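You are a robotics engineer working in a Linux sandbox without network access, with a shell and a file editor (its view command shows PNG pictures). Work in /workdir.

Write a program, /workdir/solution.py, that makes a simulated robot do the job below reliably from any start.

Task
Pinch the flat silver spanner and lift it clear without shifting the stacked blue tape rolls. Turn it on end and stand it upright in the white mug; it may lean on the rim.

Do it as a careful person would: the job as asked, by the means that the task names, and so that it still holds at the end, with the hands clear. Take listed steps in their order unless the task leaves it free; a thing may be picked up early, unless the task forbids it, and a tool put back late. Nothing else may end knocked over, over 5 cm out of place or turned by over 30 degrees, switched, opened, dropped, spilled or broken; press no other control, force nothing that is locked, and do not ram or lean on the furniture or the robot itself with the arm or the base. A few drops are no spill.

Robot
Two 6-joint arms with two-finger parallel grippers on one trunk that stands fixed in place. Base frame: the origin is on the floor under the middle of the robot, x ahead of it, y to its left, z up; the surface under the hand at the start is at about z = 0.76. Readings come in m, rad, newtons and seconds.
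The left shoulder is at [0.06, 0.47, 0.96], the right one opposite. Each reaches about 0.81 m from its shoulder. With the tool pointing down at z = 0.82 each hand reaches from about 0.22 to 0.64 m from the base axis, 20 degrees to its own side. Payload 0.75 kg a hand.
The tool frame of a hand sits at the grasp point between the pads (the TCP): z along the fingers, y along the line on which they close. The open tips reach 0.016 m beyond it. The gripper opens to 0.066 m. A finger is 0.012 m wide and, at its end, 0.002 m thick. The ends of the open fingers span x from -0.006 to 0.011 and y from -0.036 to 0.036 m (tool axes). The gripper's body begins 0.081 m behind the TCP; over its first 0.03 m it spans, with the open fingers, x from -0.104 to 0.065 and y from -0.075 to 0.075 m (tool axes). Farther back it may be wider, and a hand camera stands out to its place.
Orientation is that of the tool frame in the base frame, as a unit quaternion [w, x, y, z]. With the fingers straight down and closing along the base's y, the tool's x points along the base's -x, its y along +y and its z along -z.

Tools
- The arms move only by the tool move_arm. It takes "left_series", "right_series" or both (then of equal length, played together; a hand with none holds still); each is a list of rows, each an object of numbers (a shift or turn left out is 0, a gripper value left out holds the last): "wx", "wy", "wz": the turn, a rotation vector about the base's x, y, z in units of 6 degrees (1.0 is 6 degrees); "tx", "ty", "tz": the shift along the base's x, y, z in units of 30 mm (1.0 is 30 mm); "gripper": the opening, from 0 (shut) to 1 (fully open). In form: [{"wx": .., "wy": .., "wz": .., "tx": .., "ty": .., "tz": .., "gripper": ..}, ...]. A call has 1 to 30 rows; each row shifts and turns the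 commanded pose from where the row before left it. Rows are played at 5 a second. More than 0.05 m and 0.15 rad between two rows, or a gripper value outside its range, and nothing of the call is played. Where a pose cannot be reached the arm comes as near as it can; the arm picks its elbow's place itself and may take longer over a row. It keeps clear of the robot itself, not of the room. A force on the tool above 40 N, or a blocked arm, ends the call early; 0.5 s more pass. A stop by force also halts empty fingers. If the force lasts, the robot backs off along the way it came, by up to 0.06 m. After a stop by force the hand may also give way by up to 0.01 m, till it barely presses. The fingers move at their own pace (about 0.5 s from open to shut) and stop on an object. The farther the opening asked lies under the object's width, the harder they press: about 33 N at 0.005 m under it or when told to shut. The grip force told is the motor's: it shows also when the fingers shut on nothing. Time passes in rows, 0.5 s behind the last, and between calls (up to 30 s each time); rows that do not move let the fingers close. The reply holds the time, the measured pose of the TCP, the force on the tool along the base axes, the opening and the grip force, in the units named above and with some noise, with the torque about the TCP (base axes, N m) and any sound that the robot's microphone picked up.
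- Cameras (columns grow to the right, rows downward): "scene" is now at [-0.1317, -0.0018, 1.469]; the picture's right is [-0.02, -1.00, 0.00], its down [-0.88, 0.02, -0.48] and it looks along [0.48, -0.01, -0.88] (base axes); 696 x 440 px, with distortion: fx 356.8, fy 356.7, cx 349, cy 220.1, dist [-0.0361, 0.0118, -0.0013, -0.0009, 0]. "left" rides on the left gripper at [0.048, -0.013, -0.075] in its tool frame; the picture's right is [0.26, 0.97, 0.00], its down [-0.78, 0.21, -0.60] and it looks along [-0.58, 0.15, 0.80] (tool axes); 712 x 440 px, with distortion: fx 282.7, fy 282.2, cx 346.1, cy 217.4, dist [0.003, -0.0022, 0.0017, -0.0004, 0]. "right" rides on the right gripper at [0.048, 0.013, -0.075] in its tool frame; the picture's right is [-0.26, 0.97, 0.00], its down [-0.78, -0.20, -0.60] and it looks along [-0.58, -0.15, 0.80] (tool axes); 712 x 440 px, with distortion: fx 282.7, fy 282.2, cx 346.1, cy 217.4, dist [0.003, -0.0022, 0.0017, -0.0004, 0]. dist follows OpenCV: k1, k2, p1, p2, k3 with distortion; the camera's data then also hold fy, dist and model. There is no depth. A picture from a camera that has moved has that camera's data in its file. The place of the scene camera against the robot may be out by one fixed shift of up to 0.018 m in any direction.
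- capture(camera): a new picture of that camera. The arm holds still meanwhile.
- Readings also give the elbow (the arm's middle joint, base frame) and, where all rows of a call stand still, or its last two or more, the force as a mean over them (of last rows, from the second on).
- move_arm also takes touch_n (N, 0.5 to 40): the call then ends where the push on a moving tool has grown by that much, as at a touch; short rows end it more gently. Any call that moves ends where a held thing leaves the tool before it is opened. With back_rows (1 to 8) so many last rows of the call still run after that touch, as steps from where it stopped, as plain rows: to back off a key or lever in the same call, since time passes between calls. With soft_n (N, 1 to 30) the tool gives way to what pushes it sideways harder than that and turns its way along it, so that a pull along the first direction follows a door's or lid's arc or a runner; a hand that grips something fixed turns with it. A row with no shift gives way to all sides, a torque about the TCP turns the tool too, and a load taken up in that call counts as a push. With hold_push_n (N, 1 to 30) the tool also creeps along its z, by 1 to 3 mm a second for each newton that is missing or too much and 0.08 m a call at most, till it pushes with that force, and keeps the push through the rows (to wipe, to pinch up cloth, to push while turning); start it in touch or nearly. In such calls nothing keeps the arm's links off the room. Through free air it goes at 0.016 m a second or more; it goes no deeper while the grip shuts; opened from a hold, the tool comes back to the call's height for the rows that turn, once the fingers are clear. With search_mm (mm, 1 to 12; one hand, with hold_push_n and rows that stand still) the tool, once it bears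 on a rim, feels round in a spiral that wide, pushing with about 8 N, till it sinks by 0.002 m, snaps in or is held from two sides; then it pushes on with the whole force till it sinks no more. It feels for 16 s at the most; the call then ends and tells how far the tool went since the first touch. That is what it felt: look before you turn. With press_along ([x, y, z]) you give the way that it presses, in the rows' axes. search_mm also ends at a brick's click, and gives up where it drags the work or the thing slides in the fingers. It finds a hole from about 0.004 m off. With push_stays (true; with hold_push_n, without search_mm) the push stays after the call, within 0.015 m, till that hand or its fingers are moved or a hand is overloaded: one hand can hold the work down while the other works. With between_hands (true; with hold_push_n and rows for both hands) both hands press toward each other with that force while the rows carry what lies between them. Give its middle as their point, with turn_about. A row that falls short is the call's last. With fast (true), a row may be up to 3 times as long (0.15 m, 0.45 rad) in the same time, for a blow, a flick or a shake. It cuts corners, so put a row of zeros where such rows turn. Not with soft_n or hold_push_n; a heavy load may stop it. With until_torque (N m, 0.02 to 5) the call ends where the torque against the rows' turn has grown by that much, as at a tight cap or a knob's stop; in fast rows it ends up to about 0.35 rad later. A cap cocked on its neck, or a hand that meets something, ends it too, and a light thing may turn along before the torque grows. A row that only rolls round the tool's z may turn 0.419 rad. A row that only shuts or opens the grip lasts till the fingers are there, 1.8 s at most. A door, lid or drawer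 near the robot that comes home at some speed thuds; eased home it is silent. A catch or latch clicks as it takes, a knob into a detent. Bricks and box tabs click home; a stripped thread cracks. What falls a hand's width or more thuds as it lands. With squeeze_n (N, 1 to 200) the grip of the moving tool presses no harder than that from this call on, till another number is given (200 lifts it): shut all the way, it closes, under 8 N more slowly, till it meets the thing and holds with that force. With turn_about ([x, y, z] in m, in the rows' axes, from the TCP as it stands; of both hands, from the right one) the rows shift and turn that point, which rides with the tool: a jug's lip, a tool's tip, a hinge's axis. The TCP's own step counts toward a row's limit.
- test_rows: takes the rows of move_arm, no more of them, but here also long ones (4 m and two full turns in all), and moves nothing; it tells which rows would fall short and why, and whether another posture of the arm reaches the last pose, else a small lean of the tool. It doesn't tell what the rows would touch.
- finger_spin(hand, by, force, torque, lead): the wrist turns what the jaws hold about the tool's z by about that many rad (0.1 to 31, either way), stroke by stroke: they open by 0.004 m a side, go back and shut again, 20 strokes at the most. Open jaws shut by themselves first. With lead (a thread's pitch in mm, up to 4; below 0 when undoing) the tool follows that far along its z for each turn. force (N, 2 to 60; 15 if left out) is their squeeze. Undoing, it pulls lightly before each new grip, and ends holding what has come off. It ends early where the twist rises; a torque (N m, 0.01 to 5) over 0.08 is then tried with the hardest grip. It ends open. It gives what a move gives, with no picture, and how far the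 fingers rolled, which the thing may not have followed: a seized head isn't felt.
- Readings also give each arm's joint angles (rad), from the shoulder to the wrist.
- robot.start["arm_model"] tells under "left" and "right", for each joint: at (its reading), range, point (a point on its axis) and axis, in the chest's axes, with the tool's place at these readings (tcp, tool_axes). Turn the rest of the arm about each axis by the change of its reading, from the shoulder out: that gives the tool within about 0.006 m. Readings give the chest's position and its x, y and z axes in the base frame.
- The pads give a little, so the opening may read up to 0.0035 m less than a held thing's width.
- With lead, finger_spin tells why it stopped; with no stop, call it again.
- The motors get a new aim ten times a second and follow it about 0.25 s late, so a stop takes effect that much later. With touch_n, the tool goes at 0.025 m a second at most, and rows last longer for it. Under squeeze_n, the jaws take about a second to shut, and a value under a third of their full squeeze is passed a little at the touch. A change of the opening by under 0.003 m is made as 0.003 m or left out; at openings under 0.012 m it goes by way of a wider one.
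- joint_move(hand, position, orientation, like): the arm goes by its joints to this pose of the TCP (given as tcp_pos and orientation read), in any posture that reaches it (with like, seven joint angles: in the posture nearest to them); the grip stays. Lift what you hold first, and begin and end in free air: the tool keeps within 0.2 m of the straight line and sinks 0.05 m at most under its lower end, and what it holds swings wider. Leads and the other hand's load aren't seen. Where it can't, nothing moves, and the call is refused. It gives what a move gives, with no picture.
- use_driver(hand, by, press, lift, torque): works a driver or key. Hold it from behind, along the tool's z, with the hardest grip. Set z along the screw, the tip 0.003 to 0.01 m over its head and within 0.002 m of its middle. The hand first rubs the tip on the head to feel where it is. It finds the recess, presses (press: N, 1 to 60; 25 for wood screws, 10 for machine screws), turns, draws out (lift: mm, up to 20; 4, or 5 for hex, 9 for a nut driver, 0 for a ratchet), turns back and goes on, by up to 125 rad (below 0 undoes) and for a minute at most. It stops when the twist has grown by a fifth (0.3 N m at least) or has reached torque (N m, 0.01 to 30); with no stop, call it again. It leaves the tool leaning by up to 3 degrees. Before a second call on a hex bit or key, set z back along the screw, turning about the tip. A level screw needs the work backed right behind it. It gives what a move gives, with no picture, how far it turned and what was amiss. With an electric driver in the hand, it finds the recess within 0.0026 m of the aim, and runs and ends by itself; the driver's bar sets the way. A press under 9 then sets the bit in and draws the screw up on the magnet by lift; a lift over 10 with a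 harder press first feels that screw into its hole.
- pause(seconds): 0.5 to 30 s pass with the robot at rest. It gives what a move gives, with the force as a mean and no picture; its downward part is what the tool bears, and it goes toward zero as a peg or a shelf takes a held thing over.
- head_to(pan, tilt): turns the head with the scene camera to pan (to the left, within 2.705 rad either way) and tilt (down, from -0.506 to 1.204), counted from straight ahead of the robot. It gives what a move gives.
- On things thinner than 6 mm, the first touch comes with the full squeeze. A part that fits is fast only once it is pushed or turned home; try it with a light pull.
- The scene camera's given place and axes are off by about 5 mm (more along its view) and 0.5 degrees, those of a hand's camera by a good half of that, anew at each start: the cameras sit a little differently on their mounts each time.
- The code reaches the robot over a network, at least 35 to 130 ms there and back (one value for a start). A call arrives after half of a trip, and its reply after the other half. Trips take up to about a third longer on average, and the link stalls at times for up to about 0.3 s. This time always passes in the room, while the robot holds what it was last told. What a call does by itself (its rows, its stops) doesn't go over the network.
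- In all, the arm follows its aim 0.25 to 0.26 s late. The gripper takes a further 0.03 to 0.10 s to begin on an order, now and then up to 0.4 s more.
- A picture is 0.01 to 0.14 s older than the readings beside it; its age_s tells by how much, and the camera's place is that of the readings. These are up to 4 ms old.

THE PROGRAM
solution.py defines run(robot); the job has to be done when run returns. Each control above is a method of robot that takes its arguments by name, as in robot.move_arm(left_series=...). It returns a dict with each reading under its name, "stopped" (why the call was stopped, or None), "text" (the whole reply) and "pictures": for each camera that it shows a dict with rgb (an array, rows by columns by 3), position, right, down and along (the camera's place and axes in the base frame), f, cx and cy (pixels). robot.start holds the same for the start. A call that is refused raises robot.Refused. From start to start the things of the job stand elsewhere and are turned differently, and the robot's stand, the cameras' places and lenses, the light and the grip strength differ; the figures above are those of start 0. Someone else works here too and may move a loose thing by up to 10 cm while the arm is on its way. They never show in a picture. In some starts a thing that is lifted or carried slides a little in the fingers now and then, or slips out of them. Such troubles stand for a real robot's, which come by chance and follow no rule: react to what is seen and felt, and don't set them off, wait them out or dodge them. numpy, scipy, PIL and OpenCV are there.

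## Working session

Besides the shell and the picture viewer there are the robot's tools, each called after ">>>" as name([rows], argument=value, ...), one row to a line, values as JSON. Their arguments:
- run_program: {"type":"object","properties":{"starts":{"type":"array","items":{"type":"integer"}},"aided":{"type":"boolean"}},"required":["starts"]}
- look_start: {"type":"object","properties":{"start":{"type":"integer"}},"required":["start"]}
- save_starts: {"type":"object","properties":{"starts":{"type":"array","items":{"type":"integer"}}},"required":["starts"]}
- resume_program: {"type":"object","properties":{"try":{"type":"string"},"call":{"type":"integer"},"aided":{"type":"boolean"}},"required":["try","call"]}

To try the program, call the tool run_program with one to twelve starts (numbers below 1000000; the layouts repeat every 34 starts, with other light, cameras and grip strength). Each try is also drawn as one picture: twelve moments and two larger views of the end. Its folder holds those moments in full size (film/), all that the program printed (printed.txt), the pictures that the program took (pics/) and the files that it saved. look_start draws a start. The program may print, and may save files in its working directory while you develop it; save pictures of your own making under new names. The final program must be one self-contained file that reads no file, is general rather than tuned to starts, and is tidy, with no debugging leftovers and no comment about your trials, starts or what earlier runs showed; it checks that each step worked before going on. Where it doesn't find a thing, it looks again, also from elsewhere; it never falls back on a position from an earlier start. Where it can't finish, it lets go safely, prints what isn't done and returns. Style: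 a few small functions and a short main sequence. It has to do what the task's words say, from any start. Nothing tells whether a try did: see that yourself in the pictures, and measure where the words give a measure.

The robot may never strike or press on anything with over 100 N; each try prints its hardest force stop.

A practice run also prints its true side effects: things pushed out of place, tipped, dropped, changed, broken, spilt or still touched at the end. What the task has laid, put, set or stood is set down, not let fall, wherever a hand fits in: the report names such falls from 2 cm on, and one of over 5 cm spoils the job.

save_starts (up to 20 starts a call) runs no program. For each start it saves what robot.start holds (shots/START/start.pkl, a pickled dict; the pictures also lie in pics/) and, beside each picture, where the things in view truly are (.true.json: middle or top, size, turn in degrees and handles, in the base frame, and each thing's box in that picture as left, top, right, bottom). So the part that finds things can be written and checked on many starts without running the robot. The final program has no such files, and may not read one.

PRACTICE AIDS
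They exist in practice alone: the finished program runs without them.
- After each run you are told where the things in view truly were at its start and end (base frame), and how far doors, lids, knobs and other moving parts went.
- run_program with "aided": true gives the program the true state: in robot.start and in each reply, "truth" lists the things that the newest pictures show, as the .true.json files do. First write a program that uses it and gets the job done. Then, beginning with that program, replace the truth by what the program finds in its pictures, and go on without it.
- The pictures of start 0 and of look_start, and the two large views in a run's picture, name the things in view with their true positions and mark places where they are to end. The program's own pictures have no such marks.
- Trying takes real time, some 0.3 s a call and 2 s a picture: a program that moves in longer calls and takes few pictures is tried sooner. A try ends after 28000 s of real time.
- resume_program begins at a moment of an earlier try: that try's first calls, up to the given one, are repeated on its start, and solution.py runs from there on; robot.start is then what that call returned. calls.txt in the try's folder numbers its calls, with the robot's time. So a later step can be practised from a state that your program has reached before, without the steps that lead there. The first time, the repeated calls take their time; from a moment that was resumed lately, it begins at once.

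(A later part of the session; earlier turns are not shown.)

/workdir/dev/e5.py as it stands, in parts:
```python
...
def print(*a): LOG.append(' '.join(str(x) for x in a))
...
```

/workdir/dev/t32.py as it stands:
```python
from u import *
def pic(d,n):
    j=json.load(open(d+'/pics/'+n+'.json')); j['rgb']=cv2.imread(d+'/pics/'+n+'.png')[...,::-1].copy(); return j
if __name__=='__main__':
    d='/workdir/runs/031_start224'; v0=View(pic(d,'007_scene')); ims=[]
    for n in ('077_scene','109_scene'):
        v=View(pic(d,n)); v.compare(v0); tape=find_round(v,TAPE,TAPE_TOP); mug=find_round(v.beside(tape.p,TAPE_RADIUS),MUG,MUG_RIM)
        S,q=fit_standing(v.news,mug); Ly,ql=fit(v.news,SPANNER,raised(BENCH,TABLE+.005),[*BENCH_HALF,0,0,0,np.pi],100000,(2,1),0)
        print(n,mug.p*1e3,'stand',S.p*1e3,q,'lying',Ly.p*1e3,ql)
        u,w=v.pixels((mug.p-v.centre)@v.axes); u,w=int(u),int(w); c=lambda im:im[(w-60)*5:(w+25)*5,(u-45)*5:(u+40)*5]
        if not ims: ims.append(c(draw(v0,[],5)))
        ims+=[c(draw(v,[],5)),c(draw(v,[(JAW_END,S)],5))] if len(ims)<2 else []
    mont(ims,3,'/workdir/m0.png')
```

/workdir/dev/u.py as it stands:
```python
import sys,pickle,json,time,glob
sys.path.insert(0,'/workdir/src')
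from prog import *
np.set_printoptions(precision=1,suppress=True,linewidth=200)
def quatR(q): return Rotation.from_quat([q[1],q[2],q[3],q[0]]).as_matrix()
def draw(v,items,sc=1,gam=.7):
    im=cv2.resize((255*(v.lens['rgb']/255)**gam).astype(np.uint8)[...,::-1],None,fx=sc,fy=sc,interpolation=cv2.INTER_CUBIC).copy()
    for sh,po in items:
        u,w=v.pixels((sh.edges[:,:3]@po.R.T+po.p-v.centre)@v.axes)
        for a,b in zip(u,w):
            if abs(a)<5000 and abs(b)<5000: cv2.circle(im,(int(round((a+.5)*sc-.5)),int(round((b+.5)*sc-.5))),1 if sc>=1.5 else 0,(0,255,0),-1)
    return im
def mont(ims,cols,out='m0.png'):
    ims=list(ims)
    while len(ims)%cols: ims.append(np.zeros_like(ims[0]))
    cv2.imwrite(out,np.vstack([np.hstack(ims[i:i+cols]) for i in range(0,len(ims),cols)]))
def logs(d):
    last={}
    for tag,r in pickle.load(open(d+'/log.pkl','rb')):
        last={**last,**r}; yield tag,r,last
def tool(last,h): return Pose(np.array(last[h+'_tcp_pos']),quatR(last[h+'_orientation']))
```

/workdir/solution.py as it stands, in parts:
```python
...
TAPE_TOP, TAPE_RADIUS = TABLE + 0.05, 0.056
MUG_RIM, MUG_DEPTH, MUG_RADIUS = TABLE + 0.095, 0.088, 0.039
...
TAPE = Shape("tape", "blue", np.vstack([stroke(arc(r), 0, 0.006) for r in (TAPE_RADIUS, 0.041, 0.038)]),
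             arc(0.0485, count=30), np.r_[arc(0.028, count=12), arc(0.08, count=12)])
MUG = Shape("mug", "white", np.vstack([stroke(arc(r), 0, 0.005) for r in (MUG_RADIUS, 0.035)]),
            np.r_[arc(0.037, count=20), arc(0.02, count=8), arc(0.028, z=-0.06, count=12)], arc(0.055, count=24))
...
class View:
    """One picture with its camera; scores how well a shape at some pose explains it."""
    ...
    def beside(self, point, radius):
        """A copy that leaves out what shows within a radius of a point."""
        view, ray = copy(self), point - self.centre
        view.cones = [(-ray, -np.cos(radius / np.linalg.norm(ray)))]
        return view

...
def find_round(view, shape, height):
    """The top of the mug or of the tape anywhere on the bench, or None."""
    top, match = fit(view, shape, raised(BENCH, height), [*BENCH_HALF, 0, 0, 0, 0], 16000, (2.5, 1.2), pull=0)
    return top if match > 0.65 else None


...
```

>>> run_program(starts=[340,344,347,350,357,360,361,363,369,370,373,355])

```text
start 340: the program ran to its end; ended at 90 s after 68 calls; force stops 0; side effects: none; picture: runs/041_start340/film.png
truly, at the start (base frame, m): 14 mm spanner middle [0.43, 0.12, 0.812], turned -90.0 degrees; mug top [0.45, -0.1, 0.767], turned -90.0 degrees; masking tape middle [0.43, 0.12, 0.797], turned -90.0 degrees; masking tape middle [0.43, 0.12, 0.772], turned -90.0 degrees; mug middle [0.45, -0.118, 0.807], turned -90.0 degrees; test box switch middle [0.559, 0.1, 0.812], turned to -12.0 degrees (shut -12.0, open 12.0); black test button middle [0.59, 0.122, 0.812], slid to -0.0 (shut 0.0, open 0.002); red reset button middle [0.59, 0.083, 0.812], slid to -0.0 (shut 0.0, open 0.002); cross screwdriver middle [0.55, 0.32, 0.775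], turned -96.0 degrees; front test outlet middle [0.567, 0.033, 0.801], slid to -0.0 (shut 0.0, open 0.0); steel washer middle [0.63, 0.22, 0.761], turned -33.0 degrees; rear test outlet middle [0.621, 0.033, 0.801], slid to -0.0 (shut 0.0, open 0.0); steel nut middle [0.65, 0.29, 0.764], turned -59.0 degrees; power strip cord middle [0.618, -0.18, 0.772]; twist tie middle [0.628, -0.187, 0.776]; steel nut middle [0.675, 0.25, 0.764], turned -33.0 degrees
truly, at the end (base frame, m): 14 mm spanner middle [0.467, -0.118, 0.844], turned -39.0 degrees; mug top [0.45, -0.1, 0.767], turned -91.0 degrees; cross screwdriver middle [0.55, 0.32, 0.775], turned -96.0 degrees; masking tape middle [0.43, 0.12, 0.797], turned -90.0 degrees; mug middle [0.45, -0.118, 0.807], turned -91.0 degrees; masking tape middle [0.43, 0.12, 0.772], turned -90.0 degrees; number 4 strip outlet middle [0.61, -0.368, 0.789], slid to -0.0 (shut 0.0, open 0.0)
truly, parts that move: test box switch turns from -12 (shut) to 12 (open) degrees: -12 at the start, -12 to -12 on the way, -12 at the end; black test button slides from 0 (shut) to 2 (open) mm: -0 at the start, -0 to -0 on the way, -0 at the end; red reset button slides from 0 (shut) to 2 (open) mm: -0 at the start, -0 to -0 on the way, -0 at the end; front test outlet slides from 0 (shut) to 0 (open) mm: -0 at the start, -0 to -0 on the way, -0 at the end; rear test outlet slides from 0 (shut) to 0 (open) mm: -0 at the start, -0 to -0 on the way, -0 at the end; power strip switch turns from -12 (shut) to 12 (open) degrees: -12 at the start, -12 to -12 on the way, -12 at the end; number 4 strip outlet slides from 0 (shut) to 0 (open) mm: -0 at the start, -0 to -0 on the way, -0 at the end; number 1 strip outlet slides from 0 (shut) to 0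 (open) mm: -0 at the start, -0 to -0 on the way, -0 at the end
Done: the spanner stands in the mug.

start 344: the program ran to its end; ended at 90 s after 67 calls; force stops 0; side effects: none; picture: runs/041_start344/film.png
truly, at the start (base frame, m): 14 mm spanner middle [0.38, 0.12, 0.812], turned -90.0 degrees; mug top [0.4, -0.1, 0.767], turned -90.0 degrees; mug middle [0.4, -0.118, 0.807], turned -90.0 degrees; masking tape middle [0.38, 0.12, 0.797], turned -90.0 degrees; masking tape middle [0.38, 0.12, 0.772], turned -90.0 degrees; front test outlet middle [0.517, 0.033, 0.801], slid to -0.0 (shut 0.0, open 0.0); test box switch middle [0.509, 0.1, 0.812], turned to -12.0 degrees (shut -12.0, open 12.0); power strip cord middle [0.568, -0.18, 0.772]; twist tie middle [0.578, -0.187, 0.776]; red reset button middle [0.54, 0.083, 0.812], slid to -0.0 (shut 0.0, open 0.002); black test button middle [0.54, 0.122, 0.812], slid to -0.0 (shut 0.0, open 0.002); rear test outlet middle [0.571, 0.033, 0.801], slid to -0.0 (shut 0.0, open 0.0); power strip switch middle [0.584, -0.332, 0.8], turned to -12.0 degrees (shut -12.0, open 12.0); cross screwdriver middle [0.5, 0.32, 0.775], turned -96.0 degrees; number 4 strip outlet middle [0.56, -0.368, 0.789], slid to -0.0 (shut 0.0, open 0.0); power strip plug middle [0.614, -0.29, 0.776], turned 104.0 degrees
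truly, at the end (base frame, m): 14 mm spanner middle [0.415, -0.119, 0.844], turned -46.0 degrees; mug top [0.4, -0.1, 0.767], turned -91.0 degrees; cross screwdriver middle [0.5, 0.32, 0.775], turned -96.0 degrees; masking tape middle [0.38, 0.12, 0.797], turned -90.0 degrees; number 4 strip outlet middle [0.56, -0.368, 0.789], slid to -0.0 (shut 0.0, open 0.0); number 5 strip outlet middle [0.571, -0.439, 0.789], slid to -0.0 (shut 0.0, open 0.0); masking tape middle [0.38, 0.12, 0.772], turned -90.0 degrees; power strip switch middle [0.584, -0.332, 0.8], turned to -12.0 degrees (shut -12.0, open 12.0); mug middle [0.399, -0.118, 0.807], turned -91.0 degrees; number 6 strip outlet middle [0.581, -0.51, 0.789], slid to -0.0 (shut 0.0, open 0.0); marker pen middle [0.58, 0.45, 0.769], turned -10.0 degrees; power strip middle [0.599, -0.432, 0.779], turned -82.0 degrees; hour button middle [0.554, -0.595, 0.786], slid to -0.0 (shut 0.0, open 0.002)
truly, parts that move: front test outlet slides from 0 (shut) to 0 (open) mm: -0 at the start, -0 to -0 on the way, -0 at the end; test box switch turns from -12 (shut) to 12 (open) degrees: -12 at the start, -12 to -12 on the way, -12 at the end; red reset button slides from 0 (shut) to 2 (open) mm: -0 at the start, -0 to -0 on the way, -0 at the end; black test button slides from 0 (shut) to 2 (open) mm: -0 at the start, -0 to -0 on the way, -0 at the end; rear test outlet slides from 0 (shut) to 0 (open) mm: -0 at the start, -0 to -0 on the way, -0 at the end; power strip switch turns from -12 (shut) to 12 (open) degrees: -12 at the start, -12 to -12 on the way, -12 at the end; number 4 strip outlet slides from 0 (shut) to 0 (open) mm: -0 at the start, -0 to -0 on the way, -0 at the end; number 5 strip outlet slides from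 0 (shut) to 0 (open) mm: -0 at the start, -0 to -0 on the way, -0 at the end
Done: the spanner stands in the mug.

start 347: the program ran to its end; ended at 89 s after 64 calls; force stops 0; side effects: none; picture: runs/041_start347/film.png
truly, at the start (base frame, m): 14 mm spanner middle [0.38, 0.07, 0.812], turned -90.0 degrees; mug top [0.4, -0.15, 0.767], turned -90.0 degrees; mug middle [0.4, -0.168, 0.807], turned -90.0 degrees; masking tape middle [0.38, 0.07, 0.797], turned -90.0 degrees; masking tape middle [0.38, 0.07, 0.772], turned -90.0 degrees; front test outlet middle [0.517, -0.017, 0.801], slid to -0.0 (shut 0.0, open 0.0); test box switch middle [0.509, 0.05, 0.812], turned to -12.0 degrees (shut -12.0, open 12.0); red reset button middle [0.54, 0.033, 0.812], slid to -0.0 (shut 0.0, open 0.002); power strip cord middle [0.568, -0.23, 0.772]; rear test outlet middle [0.571, -0.017, 0.801], slid to -0.0 (shut 0.0, open 0.0); twist tie middle [0.578, -0.237, 0.776]; black test button middle [0.54, 0.072, 0.812], slid to -0.0 (shut 0.0, open 0.002); cross screwdriver middle [0.5, 0.27, 0.775], turned -96.0 degrees; number 4 strip outlet middle [0.56, -0.418, 0.789], slid to -0.0 (shut 0.0, open 0.0); power strip plug middle [0.614, -0.34, 0.776], turned 104.0 degrees; steel washer middle [0.58, 0.17, 0.761], turned -33.0 degrees
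truly, at the end (base frame, m): 14 mm spanner middle [0.423, -0.159, 0.844], turned -24.0 degrees; mug top [0.4, -0.15, 0.767], turned -90.0 degrees; mug middle [0.4, -0.168, 0.807], turned -90.0 degrees; cross screwdriver middle [0.5, 0.27, 0.775], turned -96.0 degrees; number 4 strip outlet middle [0.56, -0.418, 0.789], slid to -0.0 (shut 0.0, open 0.0); power strip switch middle [0.584, -0.382, 0.8], turned to -12.0 degrees (shut -12.0, open 12.0); number 5 strip outlet middle [0.571, -0.489, 0.789], slid to -0.0 (shut 0.0, open 0.0); marker pen middle [0.58, 0.4, 0.769], turned -10.0 degrees; masking tape middle [0.38, 0.07, 0.797], turned -90.0 degrees; power strip middle [0.599, -0.482, 0.779], turned -82.0 degrees
truly, parts that move: front test outlet slides from 0 (shut) to 0 (open) mm: -0 at the start, -0 to -0 on the way, -0 at the end; test box switch turns from -12 (shut) to 12 (open) degrees: -12 at the start, -12 to -12 on the way, -12 at the end; red reset button slides from 0 (shut) to 2 (open) mm: -0 at the start, -0 to -0 on the way, -0 at the end; rear test outlet slides from 0 (shut) to 0 (open) mm: -0 at the start, -0 to -0 on the way, -0 at the end; black test button slides from 0 (shut) to 2 (open) mm: -0 at the start, -0 to -0 on the way, -0 at the end; number 4 strip outlet slides from 0 (shut) to 0 (open) mm: -0 at the start, -0 to -0 on the way, -0 at the end; number 5 strip outlet slides from 0 (shut) to 0 (open) mm: -0 at the start, -0 to -0 on the way, -0 at the end; number 1 strip outlet slides from 0 (shut) to 0 (open) mm: -0 at the start, -0 to -0 on the way, -0 at the end
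Done: the spanner stands in the mug.

start 350: the program ran to its end; ended at 73 s after 57 calls; force stops 0; side effects: none; picture: runs/041_start350/film.png
truly, at the start (base frame, m): 14 mm spanner middle [0.38, 0.02, 0.812], turned -90.0 degrees; mug top [0.4, -0.2, 0.767], turned -90.0 degrees; masking tape middle [0.38, 0.02, 0.797], turned -90.0 degrees; masking tape middle [0.38, 0.02, 0.772], turned -90.0 degrees; test box switch middle [0.509, 0.0, 0.812], turned to -12.0 degrees (shut -12.0, open 12.0); black test button middle [0.54, 0.022, 0.812], slid to -0.0 (shut 0.0, open 0.002); red reset button middle [0.54, -0.017, 0.812], slid to -0.0 (shut 0.0, open 0.002); mug middle [0.4, -0.218, 0.807], turned -90.0 degrees; front test outlet middle [0.517, -0.067, 0.801], slid to -0.0 (shut 0.0, open 0.0); power strip switch middle [0.585, -0.432, 0.8], turned to -12.0 degrees (shut -12.0, open 12.0); number 4 strip outlet middle [0.56, -0.468, 0.789], slid to -0.0 (shut 0.0, open 0.0); twist tie middle [0.578, -0.287, 0.776]; rear test outlet middle [0.571, -0.067, 0.801], slid to -0.0 (shut 0.0, open 0.0); power strip cord middle [0.568, -0.28, 0.772]; cross screwdriver middle [0.5, 0.22, 0.775], turned -96.0 degrees; power strip plug middle [0.615, -0.39, 0.776], turned 104.0 degrees
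truly, at the end (base frame, m): 14 mm spanner middle [0.421, -0.187, 0.844], turned 28.0 degrees; mug top [0.4, -0.2, 0.767], turned -90.0 degrees; mug middle [0.4, -0.218, 0.807], turned -90.0 degrees; number 4 strip outlet middle [0.56, -0.468, 0.789], slid to -0.0 (shut 0.0, open 0.0); cross screwdriver middle [0.5, 0.22, 0.775], turned -96.0 degrees; power strip switch middle [0.585, -0.432, 0.8], turned to -12.0 degrees (shut -12.0, open 12.0); number 5 strip outlet middle [0.571, -0.539, 0.789], slid to -0.0 (shut 0.0, open 0.0); power strip cord middle [0.568, -0.28, 0.772]; marker pen middle [0.58, 0.35, 0.769], turned -10.0 degrees; twist tie middle [0.578, -0.287, 0.776]
truly, parts that move: test box switch turns from -12 (shut) to 12 (open) degrees: -12 at the start, -12 to -12 on the way, -12 at the end; black test button slides from 0 (shut) to 2 (open) mm: -0 at the start, -0 to -0 on the way, -0 at the end; red reset button slides from 0 (shut) to 2 (open) mm: -0 at the start, -0 to -0 on the way, -0 at the end; front test outlet slides from 0 (shut) to 0 (open) mm: -0 at the start, -0 to -0 on the way, -0 at the end; power strip switch turns from -12 (shut) to 12 (open) degrees: -12 at the start, -12 to -12 on the way, -12 at the end; number 4 strip outlet slides from 0 (shut) to 0 (open) mm: -0 at the start, -0 to -0 on the way, -0 at the end; rear test outlet slides from 0 (shut) to 0 (open) mm: -0 at the start, -0 to -0 on the way, -0 at the end; number 1 strip outlet slides from 0 (shut) to 0 (open) mm: -0 at the start, -0 to -0 on the way, -0 at the end
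Done: the spanner stands in the mug.

start 357: the program ran to its end; ended at 95 s after 66 calls; force stops 0; side effects: none; picture: runs/041_start357/film.png
truly, at the start (base frame, m): 14 mm spanner middle [0.43, 0.17, 0.812], turned -90.0 degrees; mug top [0.45, -0.05, 0.767], turned -90.0 degrees; masking tape middle [0.43, 0.17, 0.797], turned -90.0 degrees; masking tape middle [0.43, 0.17, 0.772], turned -90.0 degrees; mug middle [0.45, -0.068, 0.807], turned -90.0 degrees; test box switch middle [0.559, 0.15, 0.812], turned to -12.0 degrees (shut -12.0, open 12.0); black test button middle [0.59, 0.172, 0.812], slid to -0.0 (shut 0.0, open 0.002); red reset button middle [0.59, 0.133, 0.812], slid to -0.0 (shut 0.0, open 0.002); front test outlet middle [0.567, 0.083, 0.801], slid to -0.0 (shut 0.0, open 0.0); cross screwdriver middle [0.55, 0.37, 0.775], turned -96.0 degrees; rear test outlet middle [0.621, 0.083, 0.801], slid to -0.0 (shut 0.0, open 0.0); steel washer middle [0.63, 0.27, 0.761], turned -33.0 degrees; steel nut middle [0.65, 0.34, 0.764], turned -59.0 degrees; steel nut middle [0.675, 0.3, 0.764], turned -33.0 degrees; power strip cord middle [0.618, -0.13, 0.772]; twist tie middle [0.628, -0.137, 0.776]
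truly, at the end (base frame, m): 14 mm spanner middle [0.475, -0.052, 0.845], turned -15.0 degrees; mug top [0.451, -0.049, 0.767], turned -89.0 degrees; masking tape middle [0.43, 0.17, 0.797], turned -90.0 degrees; masking tape middle [0.43, 0.17, 0.772], turned -90.0 degrees; cross screwdriver middle [0.55, 0.37, 0.775], turned -96.0 degrees
truly, parts that move: test box switch turns from -12 (shut) to 12 (open) degrees: -12 at the start, -12 to -12 on the way, -12 at the end; black test button slides from 0 (shut) to 2 (open) mm: -0 at the start, -0 to -0 on the way, -0 at the end; red reset button slides from 0 (shut) to 2 (open) mm: -0 at the start, -0 to -0 on the way, -0 at the end; front test outlet slides from 0 (shut) to 0 (open) mm: -0 at the start, -0 to -0 on the way, -0 at the end; rear test outlet slides from 0 (shut) to 0 (open) mm: -0 at the start, -0 to -0 on the way, -0 at the end; power strip switch turns from -12 (shut) to 12 (open) degrees: -12 at the start, -12 to -12 on the way, -12 at the end; number 4 strip outlet slides from 0 (shut) to 0 (open) mm: -0 at the start, -0 to -0 on the way, -0 at the end; number 5 strip outlet slides from 0 (shut) to 0 (open) mm: -0 at the start, -0 to -0 on the way, -0 at the end
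Done: the spanner stands in the mug.

start 360: the program ran to its end; ended at 75 s after 60 calls; force stops 0; side effects: none; picture: runs/041_start360/film.png
truly, at the start (base frame, m): 14 mm spanner middle [0.48, 0.02, 0.812], turned -90.0 degrees; mug top [0.5, -0.2, 0.767], turned -90.0 degrees; mug middle [0.5, -0.218, 0.807], turned -90.0 degrees; masking tape middle [0.48, 0.02, 0.797], turned -90.0 degrees; masking tape middle [0.48, 0.02, 0.772], turned -90.0 degrees; test box switch middle [0.609, 0.0, 0.812], turned to -12.0 degrees (shut -12.0, open 12.0); power strip cord middle [0.668, -0.28, 0.772]; black test button middle [0.64, 0.022, 0.812], slid to -0.0 (shut 0.0, open 0.002); twist tie middle [0.678, -0.287, 0.776]; red reset button middle [0.64, -0.017, 0.812], slid to -0.0 (shut 0.0, open 0.002); front test outlet middle [0.617, -0.067, 0.801], slid to -0.0 (shut 0.0, open 0.0); power strip switch middle [0.684, -0.432, 0.8], turned to -12.0 degrees (shut -12.0, open 12.0); cross screwdriver middle [0.6, 0.22, 0.775], turned -96.0 degrees; number 4 strip outlet middle [0.66, -0.468, 0.789], slid to -0.0 (shut 0.0, open 0.0); power strip plug middle [0.714, -0.39, 0.776], turned 104.0 degrees; rear test outlet middle [0.671, -0.067, 0.801], slid to -0.0 (shut 0.0, open 0.0)
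truly, at the end (base frame, m): 14 mm spanner middle [0.519, -0.186, 0.844], turned 38.0 degrees; mug top [0.5, -0.2, 0.767], turned -90.0 degrees; mug middle [0.5, -0.218, 0.807], turned -90.0 degrees
truly, parts that move: test box switch turns from -12 (shut) to 12 (open) degrees: -12 at the start, -12 to -12 on the way, -12 at the end; black test button slides from 0 (shut) to 2 (open) mm: -0 at the start, -0 to -0 on the way, -0 at the end; red reset button slides from 0 (shut) to 2 (open) mm: -0 at the start, -0 to -0 on the way, -0 at the end; front test outlet slides from 0 (shut) to 0 (open) mm: -0 at the start, -0 to -0 on the way, -0 at the end; power strip switch turns from -12 (shut) to 12 (open) degrees: -12 at the start, -12 to -12 on the way, -12 at the end; number 4 strip outlet slides from 0 (shut) to 0 (open) mm: -0 at the start, -0 to -0 on the way, -0 at the end; rear test outlet slides from 0 (shut) to 0 (open) mm: -0 at the start, -0 to -0 on the way, -0 at the end; number 1 strip outlet slides from 0 (shut) to 0 (open) mm: -0 at the start, -0 to -0 on the way, -0 at the end
Done: the spanner stands in the mug.

start 361: the program ran to its end; ended at 90 s after 64 calls; force stops 0; side effects: none; picture: runs/041_start361/film.png
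truly, at the start (base frame, m): 14 mm spanner middle [0.43, 0.07, 0.812], turned -90.0 degrees; mug top [0.45, -0.15, 0.767], turned -90.0 degrees; mug middle [0.45, -0.168, 0.807], turned -90.0 degrees; masking tape middle [0.43, 0.07, 0.797], turned -90.0 degrees; front test outlet middle [0.567, -0.017, 0.801], slid to -0.0 (shut 0.0, open 0.0); power strip cord middle [0.618, -0.23, 0.772]; masking tape middle [0.43, 0.07, 0.772], turned -90.0 degrees; twist tie middle [0.628, -0.237, 0.776]; test box switch middle [0.559, 0.05, 0.812], turned to -12.0 degrees (shut -12.0, open 12.0); rear test outlet middle [0.621, -0.017, 0.801], slid to -0.0 (shut 0.0, open 0.0); red reset button middle [0.59, 0.033, 0.812], slid to -0.0 (shut 0.0, open 0.002); power strip switch middle [0.634, -0.382, 0.8], turned to -12.0 degrees (shut -12.0, open 12.0); black test button middle [0.59, 0.072, 0.812], slid to -0.0 (shut 0.0, open 0.002); number 4 strip outlet middle [0.61, -0.418, 0.789], slid to -0.0 (shut 0.0, open 0.0); power strip plug middle [0.664, -0.34, 0.776], turned 104.0 degrees; number 1 strip outlet middle [0.668, -0.41, 0.789], slid to -0.0 (shut 0.0, open 0.0)
truly, at the end (base frame, m): 14 mm spanner middle [0.473, -0.161, 0.844], turned -33.0 degrees; mug middle [0.452, -0.168, 0.807], turned -88.0 degrees; cross screwdriver middle [0.55, 0.27, 0.775], turned -96.0 degrees; number 4 strip outlet middle [0.61, -0.418, 0.789], slid to -0.0 (shut 0.0, open 0.0)
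truly, parts that move: front test outlet slides from 0 (shut) to 0 (open) mm: -0 at the start, -0 to -0 on the way, -0 at the end; test box switch turns from -12 (shut) to 12 (open) degrees: -12 at the start, -12 to -12 on the way, -12 at the end; rear test outlet slides from 0 (shut) to 0 (open) mm: -0 at the start, -0 to -0 on the way, -0 at the end; red reset button slides from 0 (shut) to 2 (open) mm: -0 at the start, -0 to -0 on the way, -0 at the end; power strip switch turns from -12 (shut) to 12 (open) degrees: -12 at the start, -12 to -12 on the way, -12 at the end; black test button slides from 0 (shut) to 2 (open) mm: -0 at the start, -0 to -0 on the way, -0 at the end; number 4 strip outlet slides from 0 (shut) to 0 (open) mm: -0 at the start, -0 to -0 on the way, -0 at the end; number 1 strip outlet slides from 0 (shut) to 0 (open) mm: -0 at the start, -0 to -0 on the way, -0 at the end
Done: the spanner stands in the mug.

start 363: the program ran to its end; ended at 89 s after 64 calls; force stops 0; side effects: none; picture: runs/041_start363/film.png
truly, at the start (base frame, m): 14 mm spanner middle [0.38, 0.17, 0.812], turned -90.0 degrees; mug top [0.4, -0.05, 0.767], turned -90.0 degrees; masking tape middle [0.38, 0.17, 0.797], turned -90.0 degrees; masking tape middle [0.38, 0.17, 0.772], turned -90.0 degrees; test box switch middle [0.509, 0.15, 0.812], turned to -12.0 degrees (shut -12.0, open 12.0); mug middle [0.4, -0.068, 0.807], turned -90.0 degrees; black test button middle [0.54, 0.172, 0.812], slid to -0.0 (shut 0.0, open 0.002); red reset button middle [0.54, 0.133, 0.812], slid to -0.0 (shut 0.0, open 0.002); front test outlet middle [0.517, 0.083, 0.801], slid to -0.0 (shut 0.0, open 0.0); cross screwdriver middle [0.5, 0.37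, 0.775], turned -96.0 degrees; rear test outlet middle [0.571, 0.083, 0.801], slid to -0.0 (shut 0.0, open 0.0); steel washer middle [0.58, 0.27, 0.761], turned -33.0 degrees; steel nut middle [0.6, 0.34, 0.764], turned -59.0 degrees; steel nut middle [0.625, 0.3, 0.764], turned -33.0 degrees; power strip cord middle [0.568, -0.13, 0.772]; steel washer middle [0.635, 0.37, 0.761], turned -81.0 degrees
truly, at the end (base frame, m): 14 mm spanner middle [0.418, -0.066, 0.844], turned -40.0 degrees; mug top [0.4, -0.05, 0.767], turned -90.0 degrees; masking tape middle [0.38, 0.17, 0.797], turned -90.0 degrees; cross screwdriver middle [0.5, 0.37, 0.775], turned -96.0 degrees; masking tape middle [0.38, 0.17, 0.772], turned -90.0 degrees; number 5 strip outlet middle [0.571, -0.389, 0.789], slid to -0.0 (shut 0.0, open 0.0); number 4 strip outlet middle [0.56, -0.318, 0.789], slid to -0.0 (shut 0.0, open 0.0); number 6 strip outlet middle [0.581, -0.459, 0.789], slid to -0.0 (shut 0.0, open 0.0); hour button middle [0.554, -0.545, 0.786], slid to -0.0 (shut 0.0, open 0.002); clock plug middle [0.578, -0.559, 0.814], turned 3.0 degrees; test box switch middle [0.509, 0.15, 0.812], turned to -12.0 degrees (shut -12.0, open 12.0); power strip switch middle [0.585, -0.282, 0.8], turned to -12.0 degrees (shut -12.0, open 12.0); minute button middle [0.554, -0.579, 0.786], slid to -0.0 (shut 0.0, open 0.002); power strip middle [0.599, -0.381, 0.779], turned -82.0 degrees; marker pen middle [0.58, 0.5, 0.769], turned -10.0 degrees
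truly, parts that move: test box switch turns from -12 (shut) to 12 (open) degrees: -12 at the start, -12 to -12 on the way, -12 at the end; black test button slides from 0 (shut) to 2 (open) mm: -0 at the start, -0 to -0 on the way, -0 at the end; red reset button slides from 0 (shut) to 2 (open) mm: -0 at the start, -0 to -0 on the way, -0 at the end; front test outlet slides from 0 (shut) to 0 (open) mm: -0 at the start, -0 to -0 on the way, -0 at the end; rear test outlet slides from 0 (shut) to 0 (open) mm: -0 at the start, -0 to -0 on the way, -0 at the end; number 4 strip outlet slides from 0 (shut) to 0 (open) mm: -0 at the start, -0 to -0 on the way, -0 at the end; power strip switch turns from -12 (shut) to 12 (open) degrees: -12 at the start, -12 to -12 on the way, -12 at the end; number 5 strip outlet slides from 0 (shut) to 0 (open) mm: -0 at the start, -0 to -0 on the way, -0 at the end
Done: the spanner stands in the mug.

start 369: the program ran to its end; ended at 73 s after 58 calls; force stops 0; side effects: none; picture: runs/041_start369/film.png
truly, at the start (base frame, m): 14 mm spanner middle [0.48, 0.02, 0.812], turned -90.0 degrees; mug middle [0.5, -0.218, 0.807], turned -90.0 degrees; masking tape middle [0.48, 0.02, 0.797], turned -90.0 degrees; masking tape middle [0.48, 0.02, 0.772], turned -90.0 degrees; test box switch middle [0.609, 0.0, 0.812], turned to -12.0 degrees (shut -12.0, open 12.0); front test outlet middle [0.617, -0.067, 0.801], slid to -0.0 (shut 0.0, open 0.0); cross screwdriver middle [0.6, 0.22, 0.775], turned -96.0 degrees; black test button middle [0.64, 0.022, 0.812], slid to -0.0 (shut 0.0, open 0.002); red reset button middle [0.64, -0.017, 0.812], slid to -0.0 (shut 0.0, open 0.002); power strip cord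 middle [0.668, -0.28, 0.772]; rear test outlet middle [0.671, -0.067, 0.801], slid to -0.0 (shut 0.0, open 0.0); twist tie middle [0.678, -0.287, 0.776]; steel washer middle [0.68, 0.12, 0.761], turned -33.0 degrees; steel nut middle [0.7, 0.19, 0.764], turned -59.0 degrees
truly, at the end (base frame, m): 14 mm spanner middle [0.523, -0.206, 0.844], turned -13.0 degrees; mug middle [0.5, -0.218, 0.807], turned -90.0 degrees
truly, parts that move: test box switch turns from -12 (shut) to 12 (open) degrees: -12 at the start, -12 to -12 on the way, -12 at the end; front test outlet slides from 0 (shut) to 0 (open) mm: -0 at the start, -0 to -0 on the way, -0 at the end; black test button slides from 0 (shut) to 2 (open) mm: -0 at the start, -0 to -0 on the way, -0 at the end; red reset button slides from 0 (shut) to 2 (open) mm: -0 at the start, -0 to -0 on the way, -0 at the end; rear test outlet slides from 0 (shut) to 0 (open) mm: -0 at the start, -0 to -0 on the way, -0 at the end; number 4 strip outlet slides from 0 (shut) to 0 (open) mm: -0 at the start, -0 to -0 on the way, -0 at the end; power strip switch turns from -12 (shut) to 12 (open) degrees: -12 at the start, -12 to -12 on the way, -12 at the end; number 5 strip outlet slides from 0 (shut) to 0 (open) mm: -0 at the start, -0 to -0 on the way, -0 at the end
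Done: the spanner stands in the mug.

start 370: the program ran to its end; ended at 92 s after 65 calls; force stops 0; side effects: none; picture: runs/041_start370/film.png
truly, at the start (base frame, m): 14 mm spanner middle [0.43, 0.17, 0.812], turned -90.0 degrees; mug middle [0.45, -0.068, 0.807], turned -90.0 degrees; masking tape middle [0.43, 0.17, 0.797], turned -90.0 degrees; masking tape middle [0.43, 0.17, 0.772], turned -90.0 degrees; test box switch middle [0.559, 0.15, 0.812], turned to -12.0 degrees (shut -12.0, open 12.0); front test outlet middle [0.567, 0.083, 0.801], slid to -0.0 (shut 0.0, open 0.0); black test button middle [0.59, 0.172, 0.812], slid to -0.0 (shut 0.0, open 0.002); red reset button middle [0.59, 0.133, 0.812], slid to -0.0 (shut 0.0, open 0.002); power strip cord middle [0.618, -0.13, 0.772]; twist tie middle [0.628, -0.137, 0.776]; rear test outlet middle [0.621, 0.083, 0.801], slid to -0.0 (shut 0.0, open 0.0); power strip switch middle [0.634, -0.282, 0.8], turned to -12.0 degrees (shut -12.0, open 12.0); number 4 strip outlet middle [0.61, -0.318, 0.789], slid to -0.0 (shut 0.0, open 0.0); cross screwdriver middle [0.55, 0.37, 0.775], turned -96.0 degrees; power strip plug middle [0.664, -0.24, 0.776], turned 104.0 degrees; steel washer middle [0.63, 0.27, 0.761], turned -33.0 degrees
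truly, at the end (base frame, m): 14 mm spanner middle [0.475, -0.05, 0.844], turned -7.0 degrees; masking tape middle [0.43, 0.17, 0.797], turned -90.0 degrees; masking tape middle [0.43, 0.17, 0.772], turned -90.0 degrees; cross screwdriver middle [0.55, 0.37, 0.775], turned -96.0 degrees
truly, parts that move: test box switch turns from -12 (shut) to 12 (open) degrees: -12 at the start, -12 to -12 on the way, -12 at the end; front test outlet slides from 0 (shut) to 0 (open) mm: -0 at the start, -0 to -0 on the way, -0 at the end; black test button slides from 0 (shut) to 2 (open) mm: -0 at the start, -0 to -0 on the way, -0 at the end; red reset button slides from 0 (shut) to 2 (open) mm: -0 at the start, -0 to -0 on the way, -0 at the end; rear test outlet slides from 0 (shut) to 0 (open) mm: -0 at the start, -0 to -0 on the way, -0 at the end; power strip switch turns from -12 (shut) to 12 (open) degrees: -12 at the start, -12 to -12 on the way, -12 at the end; number 4 strip outlet slides from 0 (shut) to 0 (open) mm: -0 at the start, -0 to -0 on the way, -0 at the end; number 1 strip outlet slides from 0 (shut) to 0 (open) mm: -0 at the start, -0 to -0 on the way, -0 at the end
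Done: the spanner stands in the mug.

start 373: the program ran to its end; ended at 95 s after 68 calls; force stops 0; side effects: none; picture: runs/041_start373/film.png
truly, at the start (base frame, m): 14 mm spanner middle [0.43, 0.12, 0.812], turned -90.0 degrees; mug middle [0.45, -0.118, 0.807], turned -90.0 degrees; masking tape middle [0.43, 0.12, 0.797], turned -90.0 degrees; power strip cord middle [0.618, -0.18, 0.772]; twist tie middle [0.628, -0.187, 0.776]; masking tape middle [0.43, 0.12, 0.772], turned -90.0 degrees; front test outlet middle [0.567, 0.033, 0.801], slid to -0.0 (shut 0.0, open 0.0); power strip switch middle [0.634, -0.332, 0.8], turned to -12.0 degrees (shut -12.0, open 12.0); number 4 strip outlet middle [0.61, -0.368, 0.789], slid to -0.0 (shut 0.0, open 0.0); rear test outlet middle [0.621, 0.033, 0.801], slid to -0.0 (shut 0.0, open 0.0); test box switch middle [0.559, 0.1, 0.812], turned to -12.0 degrees (shut -12.0, open 12.0); power strip plug middle [0.664, -0.29, 0.776], turned 104.0 degrees; red reset button middle [0.59, 0.083, 0.812], slid to -0.0 (shut 0.0, open 0.002); number 1 strip outlet middle [0.668, -0.36, 0.789], slid to -0.0 (shut 0.0, open 0.0); number 5 strip outlet middle [0.621, -0.439, 0.789], slid to -0.0 (shut 0.0, open 0.0); black test button middle [0.59, 0.122, 0.812], slid to -0.0 (shut 0.0, open 0.002)
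truly, at the end (base frame, m): 14 mm spanner middle [0.472, -0.108, 0.844], turned -27.0 degrees; mug top [0.449, -0.099, 0.767], turned -90.0 degrees; cross screwdriver middle [0.55, 0.32, 0.775], turned -96.0 degrees; masking tape middle [0.43, 0.12, 0.797], turned -90.0 degrees; masking tape middle [0.43, 0.12, 0.772], turned -90.0 degrees; mug middle [0.449, -0.117, 0.807], turned -90.0 degrees
truly, parts that move: front test outlet slides from 0 (shut) to 0 (open) mm: -0 at the start, -0 to -0 on the way, -0 at the end; power strip switch turns from -12 (shut) to 12 (open) degrees: -12 at the start, -12 to -12 on the way, -12 at the end; number 4 strip outlet slides from 0 (shut) to 0 (open) mm: -0 at the start, -0 to -0 on the way, -0 at the end; rear test outlet slides from 0 (shut) to 0 (open) mm: -0 at the start, -0 to -0 on the way, -0 at the end; test box switch turns from -12 (shut) to 12 (open) degrees: -12 at the start, -12 to -12 on the way, -12 at the end; red reset button slides from 0 (shut) to 2 (open) mm: -0 at the start, -0 to -0 on the way, -0 at the end; number 1 strip outlet slides from 0 (shut) to 0 (open) mm: -0 at the start, -0 to -0 on the way, -0 at the end; number 5 strip outlet slides from 0 (shut) to 0 (open) mm: -0 at the start, -0 to -0 on the way, -0 at the end
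Done: the spanner stands in the mug.

start 355: the program ran to its end; ended at 90 s after 64 calls; force stops 0; side effects: none; picture: runs/041_start355/film.png
truly, at the start (base frame, m): 14 mm spanner middle [0.38, 0.12, 0.812], turned -90.0 degrees; mug top [0.4, -0.1, 0.767], turned -90.0 degrees; masking tape middle [0.38, 0.12, 0.797], turned -90.0 degrees; mug middle [0.4, -0.118, 0.807], turned -90.0 degrees; masking tape middle [0.38, 0.12, 0.772], turned -90.0 degrees; test box switch middle [0.509, 0.1, 0.812], turned to -12.0 degrees (shut -12.0, open 12.0); black test button middle [0.54, 0.122, 0.812], slid to -0.0 (shut 0.0, open 0.002); cross screwdriver middle [0.5, 0.32, 0.775], turned -96.0 degrees; front test outlet middle [0.517, 0.033, 0.801], slid to -0.0 (shut 0.0, open 0.0); steel washer middle [0.58, 0.22, 0.761], turned -33.0 degrees; rear test outlet middle [0.571, 0.033, 0.801], slid to -0.0 (shut 0.0, open 0.0); steel nut middle [0.6, 0.29, 0.764], turned -59.0 degrees; power strip cord middle [0.568, -0.18, 0.772]; twist tie middle [0.578, -0.187, 0.776]; steel nut middle [0.625, 0.25, 0.764], turned -33.0 degrees; steel washer middle [0.635, 0.32, 0.761], turned -81.0 degrees
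truly, at the end (base frame, m): 14 mm spanner middle [0.425, -0.1, 0.844], turned -11.0 degrees; mug top [0.4, -0.1, 0.767], turned -89.0 degrees; cross screwdriver middle [0.5, 0.32, 0.775], turned -96.0 degrees; masking tape middle [0.38, 0.12, 0.797], turned -90.0 degrees; number 4 strip outlet middle [0.56, -0.368, 0.789], slid to -0.0 (shut 0.0, open 0.0); mug middle [0.401, -0.118, 0.807], turned -89.0 degrees; number 5 strip outlet middle [0.571, -0.439, 0.789], slid to -0.0 (shut 0.0, open 0.0); masking tape middle [0.38, 0.12, 0.772], turned -90.0 degrees; power strip switch middle [0.585, -0.332, 0.8], turned to -12.0 degrees (shut -12.0, open 12.0); marker pen middle [0.58, 0.45, 0.769], turned -10.0 degrees; number 6 strip outlet middle [0.581, -0.509, 0.789], slid to -0.0 (shut 0.0, open 0.0); power strip middle [0.599, -0.431, 0.779], turned -82.0 degrees
truly, parts that move: test box switch turns from -12 (shut) to 12 (open) degrees: -12 at the start, -12 to -12 on the way, -12 at the end; black test button slides from 0 (shut) to 2 (open) mm: -0 at the start, -0 to -0 on the way, -0 at the end; front test outlet slides from 0 (shut) to 0 (open) mm: -0 at the start, -0 to -0 on the way, -0 at the end; rear test outlet slides from 0 (shut) to 0 (open) mm: -0 at the start, -0 to -0 on the way, -0 at the end; power strip switch turns from -12 (shut) to 12 (open) degrees: -12 at the start, -12 to -12 on the way, -12 at the end; number 4 strip outlet slides from 0 (shut) to 0 (open) mm: -0 at the start, -0 to -0 on the way, -0 at the end; number 5 strip outlet slides from 0 (shut) to 0 (open) mm: -0 at the start, -0 to -0 on the way, -0 at the end; number 6 strip outlet slides from 0 (shut) to 0 (open) mm: -0 at the start, -0 to -0 on the way, -0 at the end
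Done: the spanner stands in the mug.
```

```bash
cd /workdir; cmp solution.py runs/041_start340/solution.py && echo "solution.py is the file that ran"; cd dev; OMP_NUM_THREADS=1 python3 - <<'E'
from t32 import *
import os
for d in sorted(glob.glob('/workdir/runs/041_*')):
    ns=sorted(os.path.basename(f)[:-4] for f in glob.glob(d+'/pics/*_scene.png'))[1:]
    r=[]
    for n in (ns[0],ns[-1]):
        v=View(pic(d,n)); t=find_round(v,TAPE,TAPE_TOP); m=find_round(v.beside(t.p,TAPE_RADIUS),MUG,MUG_RIM); r.append((t.p,m.p))
    print(d[-8:],len(ns),'tape %.1f mm  mug %.1f mm'%tuple(np.linalg.norm(r[1][k]-r[0][k])*1e3 for k in (0,1)),'|',open(d+'/printed.txt').read().strip())
E
```

```text
solution.py is the file that ran
start340 2 tape 0.3 mm  mug 0.4 mm | Done: the spanner stands in the mug.
start344 2 tape 0.5 mm  mug 0.2 mm | Done: the spanner stands in the mug.
start347 2 tape 0.2 mm  mug 1.0 mm | Done: the spanner stands in the mug.
start350 2 tape 0.5 mm  mug 0.6 mm | Done: the spanner stands in the mug.
start355 2 tape 0.4 mm  mug 1.0 mm | Done: the spanner stands in the mug.
start357 2 tape 0.8 mm  mug 1.0 mm | Done: the spanner stands in the mug.
start360 2 tape 0.3 mm  mug 0.7 mm | Done: the spanner stands in the mug.
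start361 2 tape 0.2 mm  mug 1.1 mm | Done: the spanner stands in the mug.
start363 2 tape 1.1 mm  mug 0.9 mm | Done: the spanner stands in the mug.
start369 2 tape 0.3 mm  mug 2.4 mm | Done: the spanner stands in the mug.
start370 2 tape 0.6 mm  mug 2.4 mm | Done: the spanner stands in the mug.
start373 2 tape 0.3 mm  mug 3.7 mm | Done: the spanner stands in the mug.
```

View /workdir/runs/041_start360/film.png

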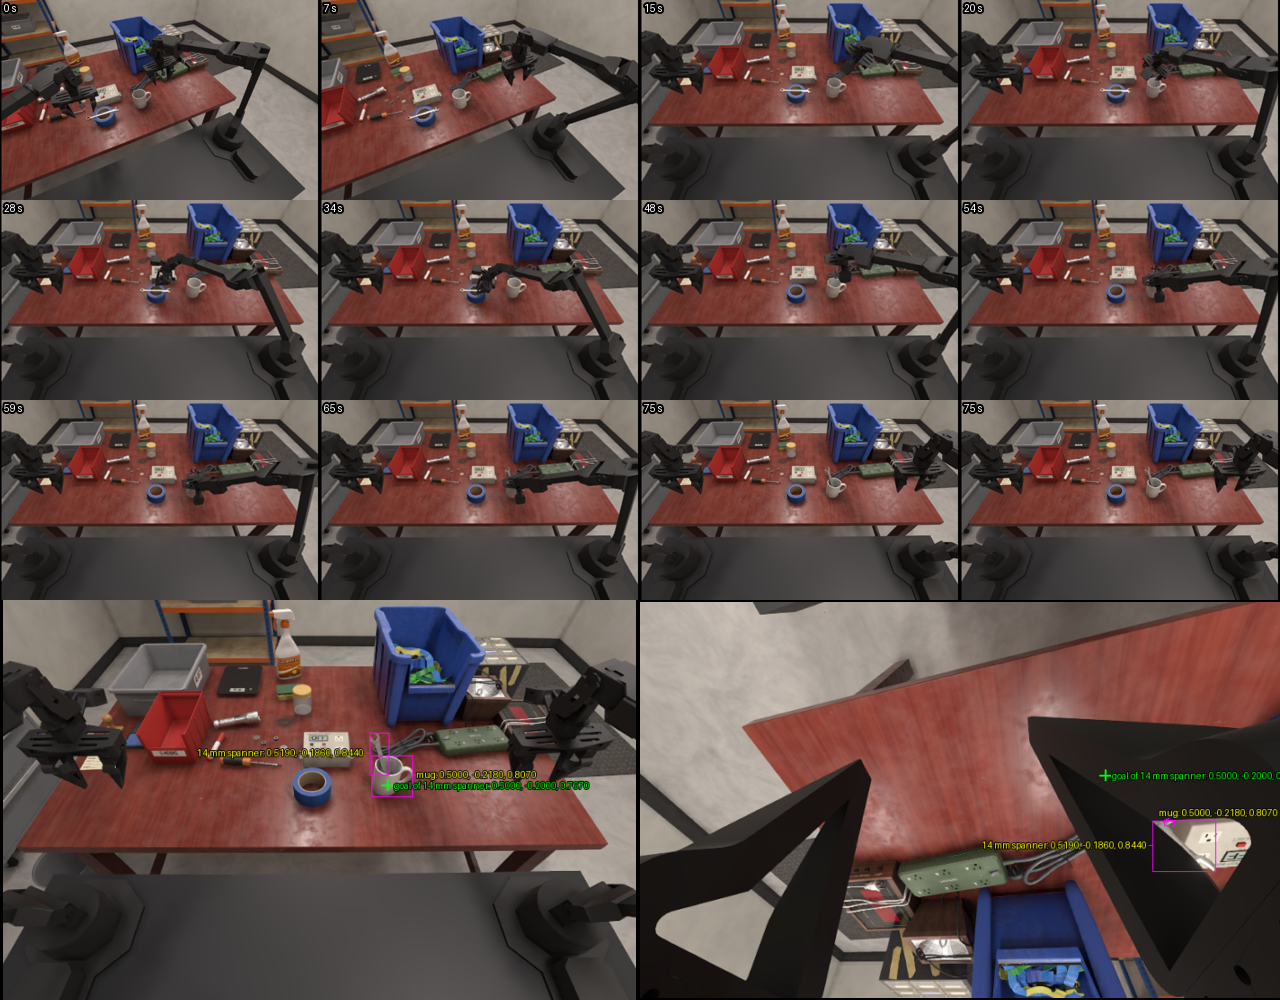

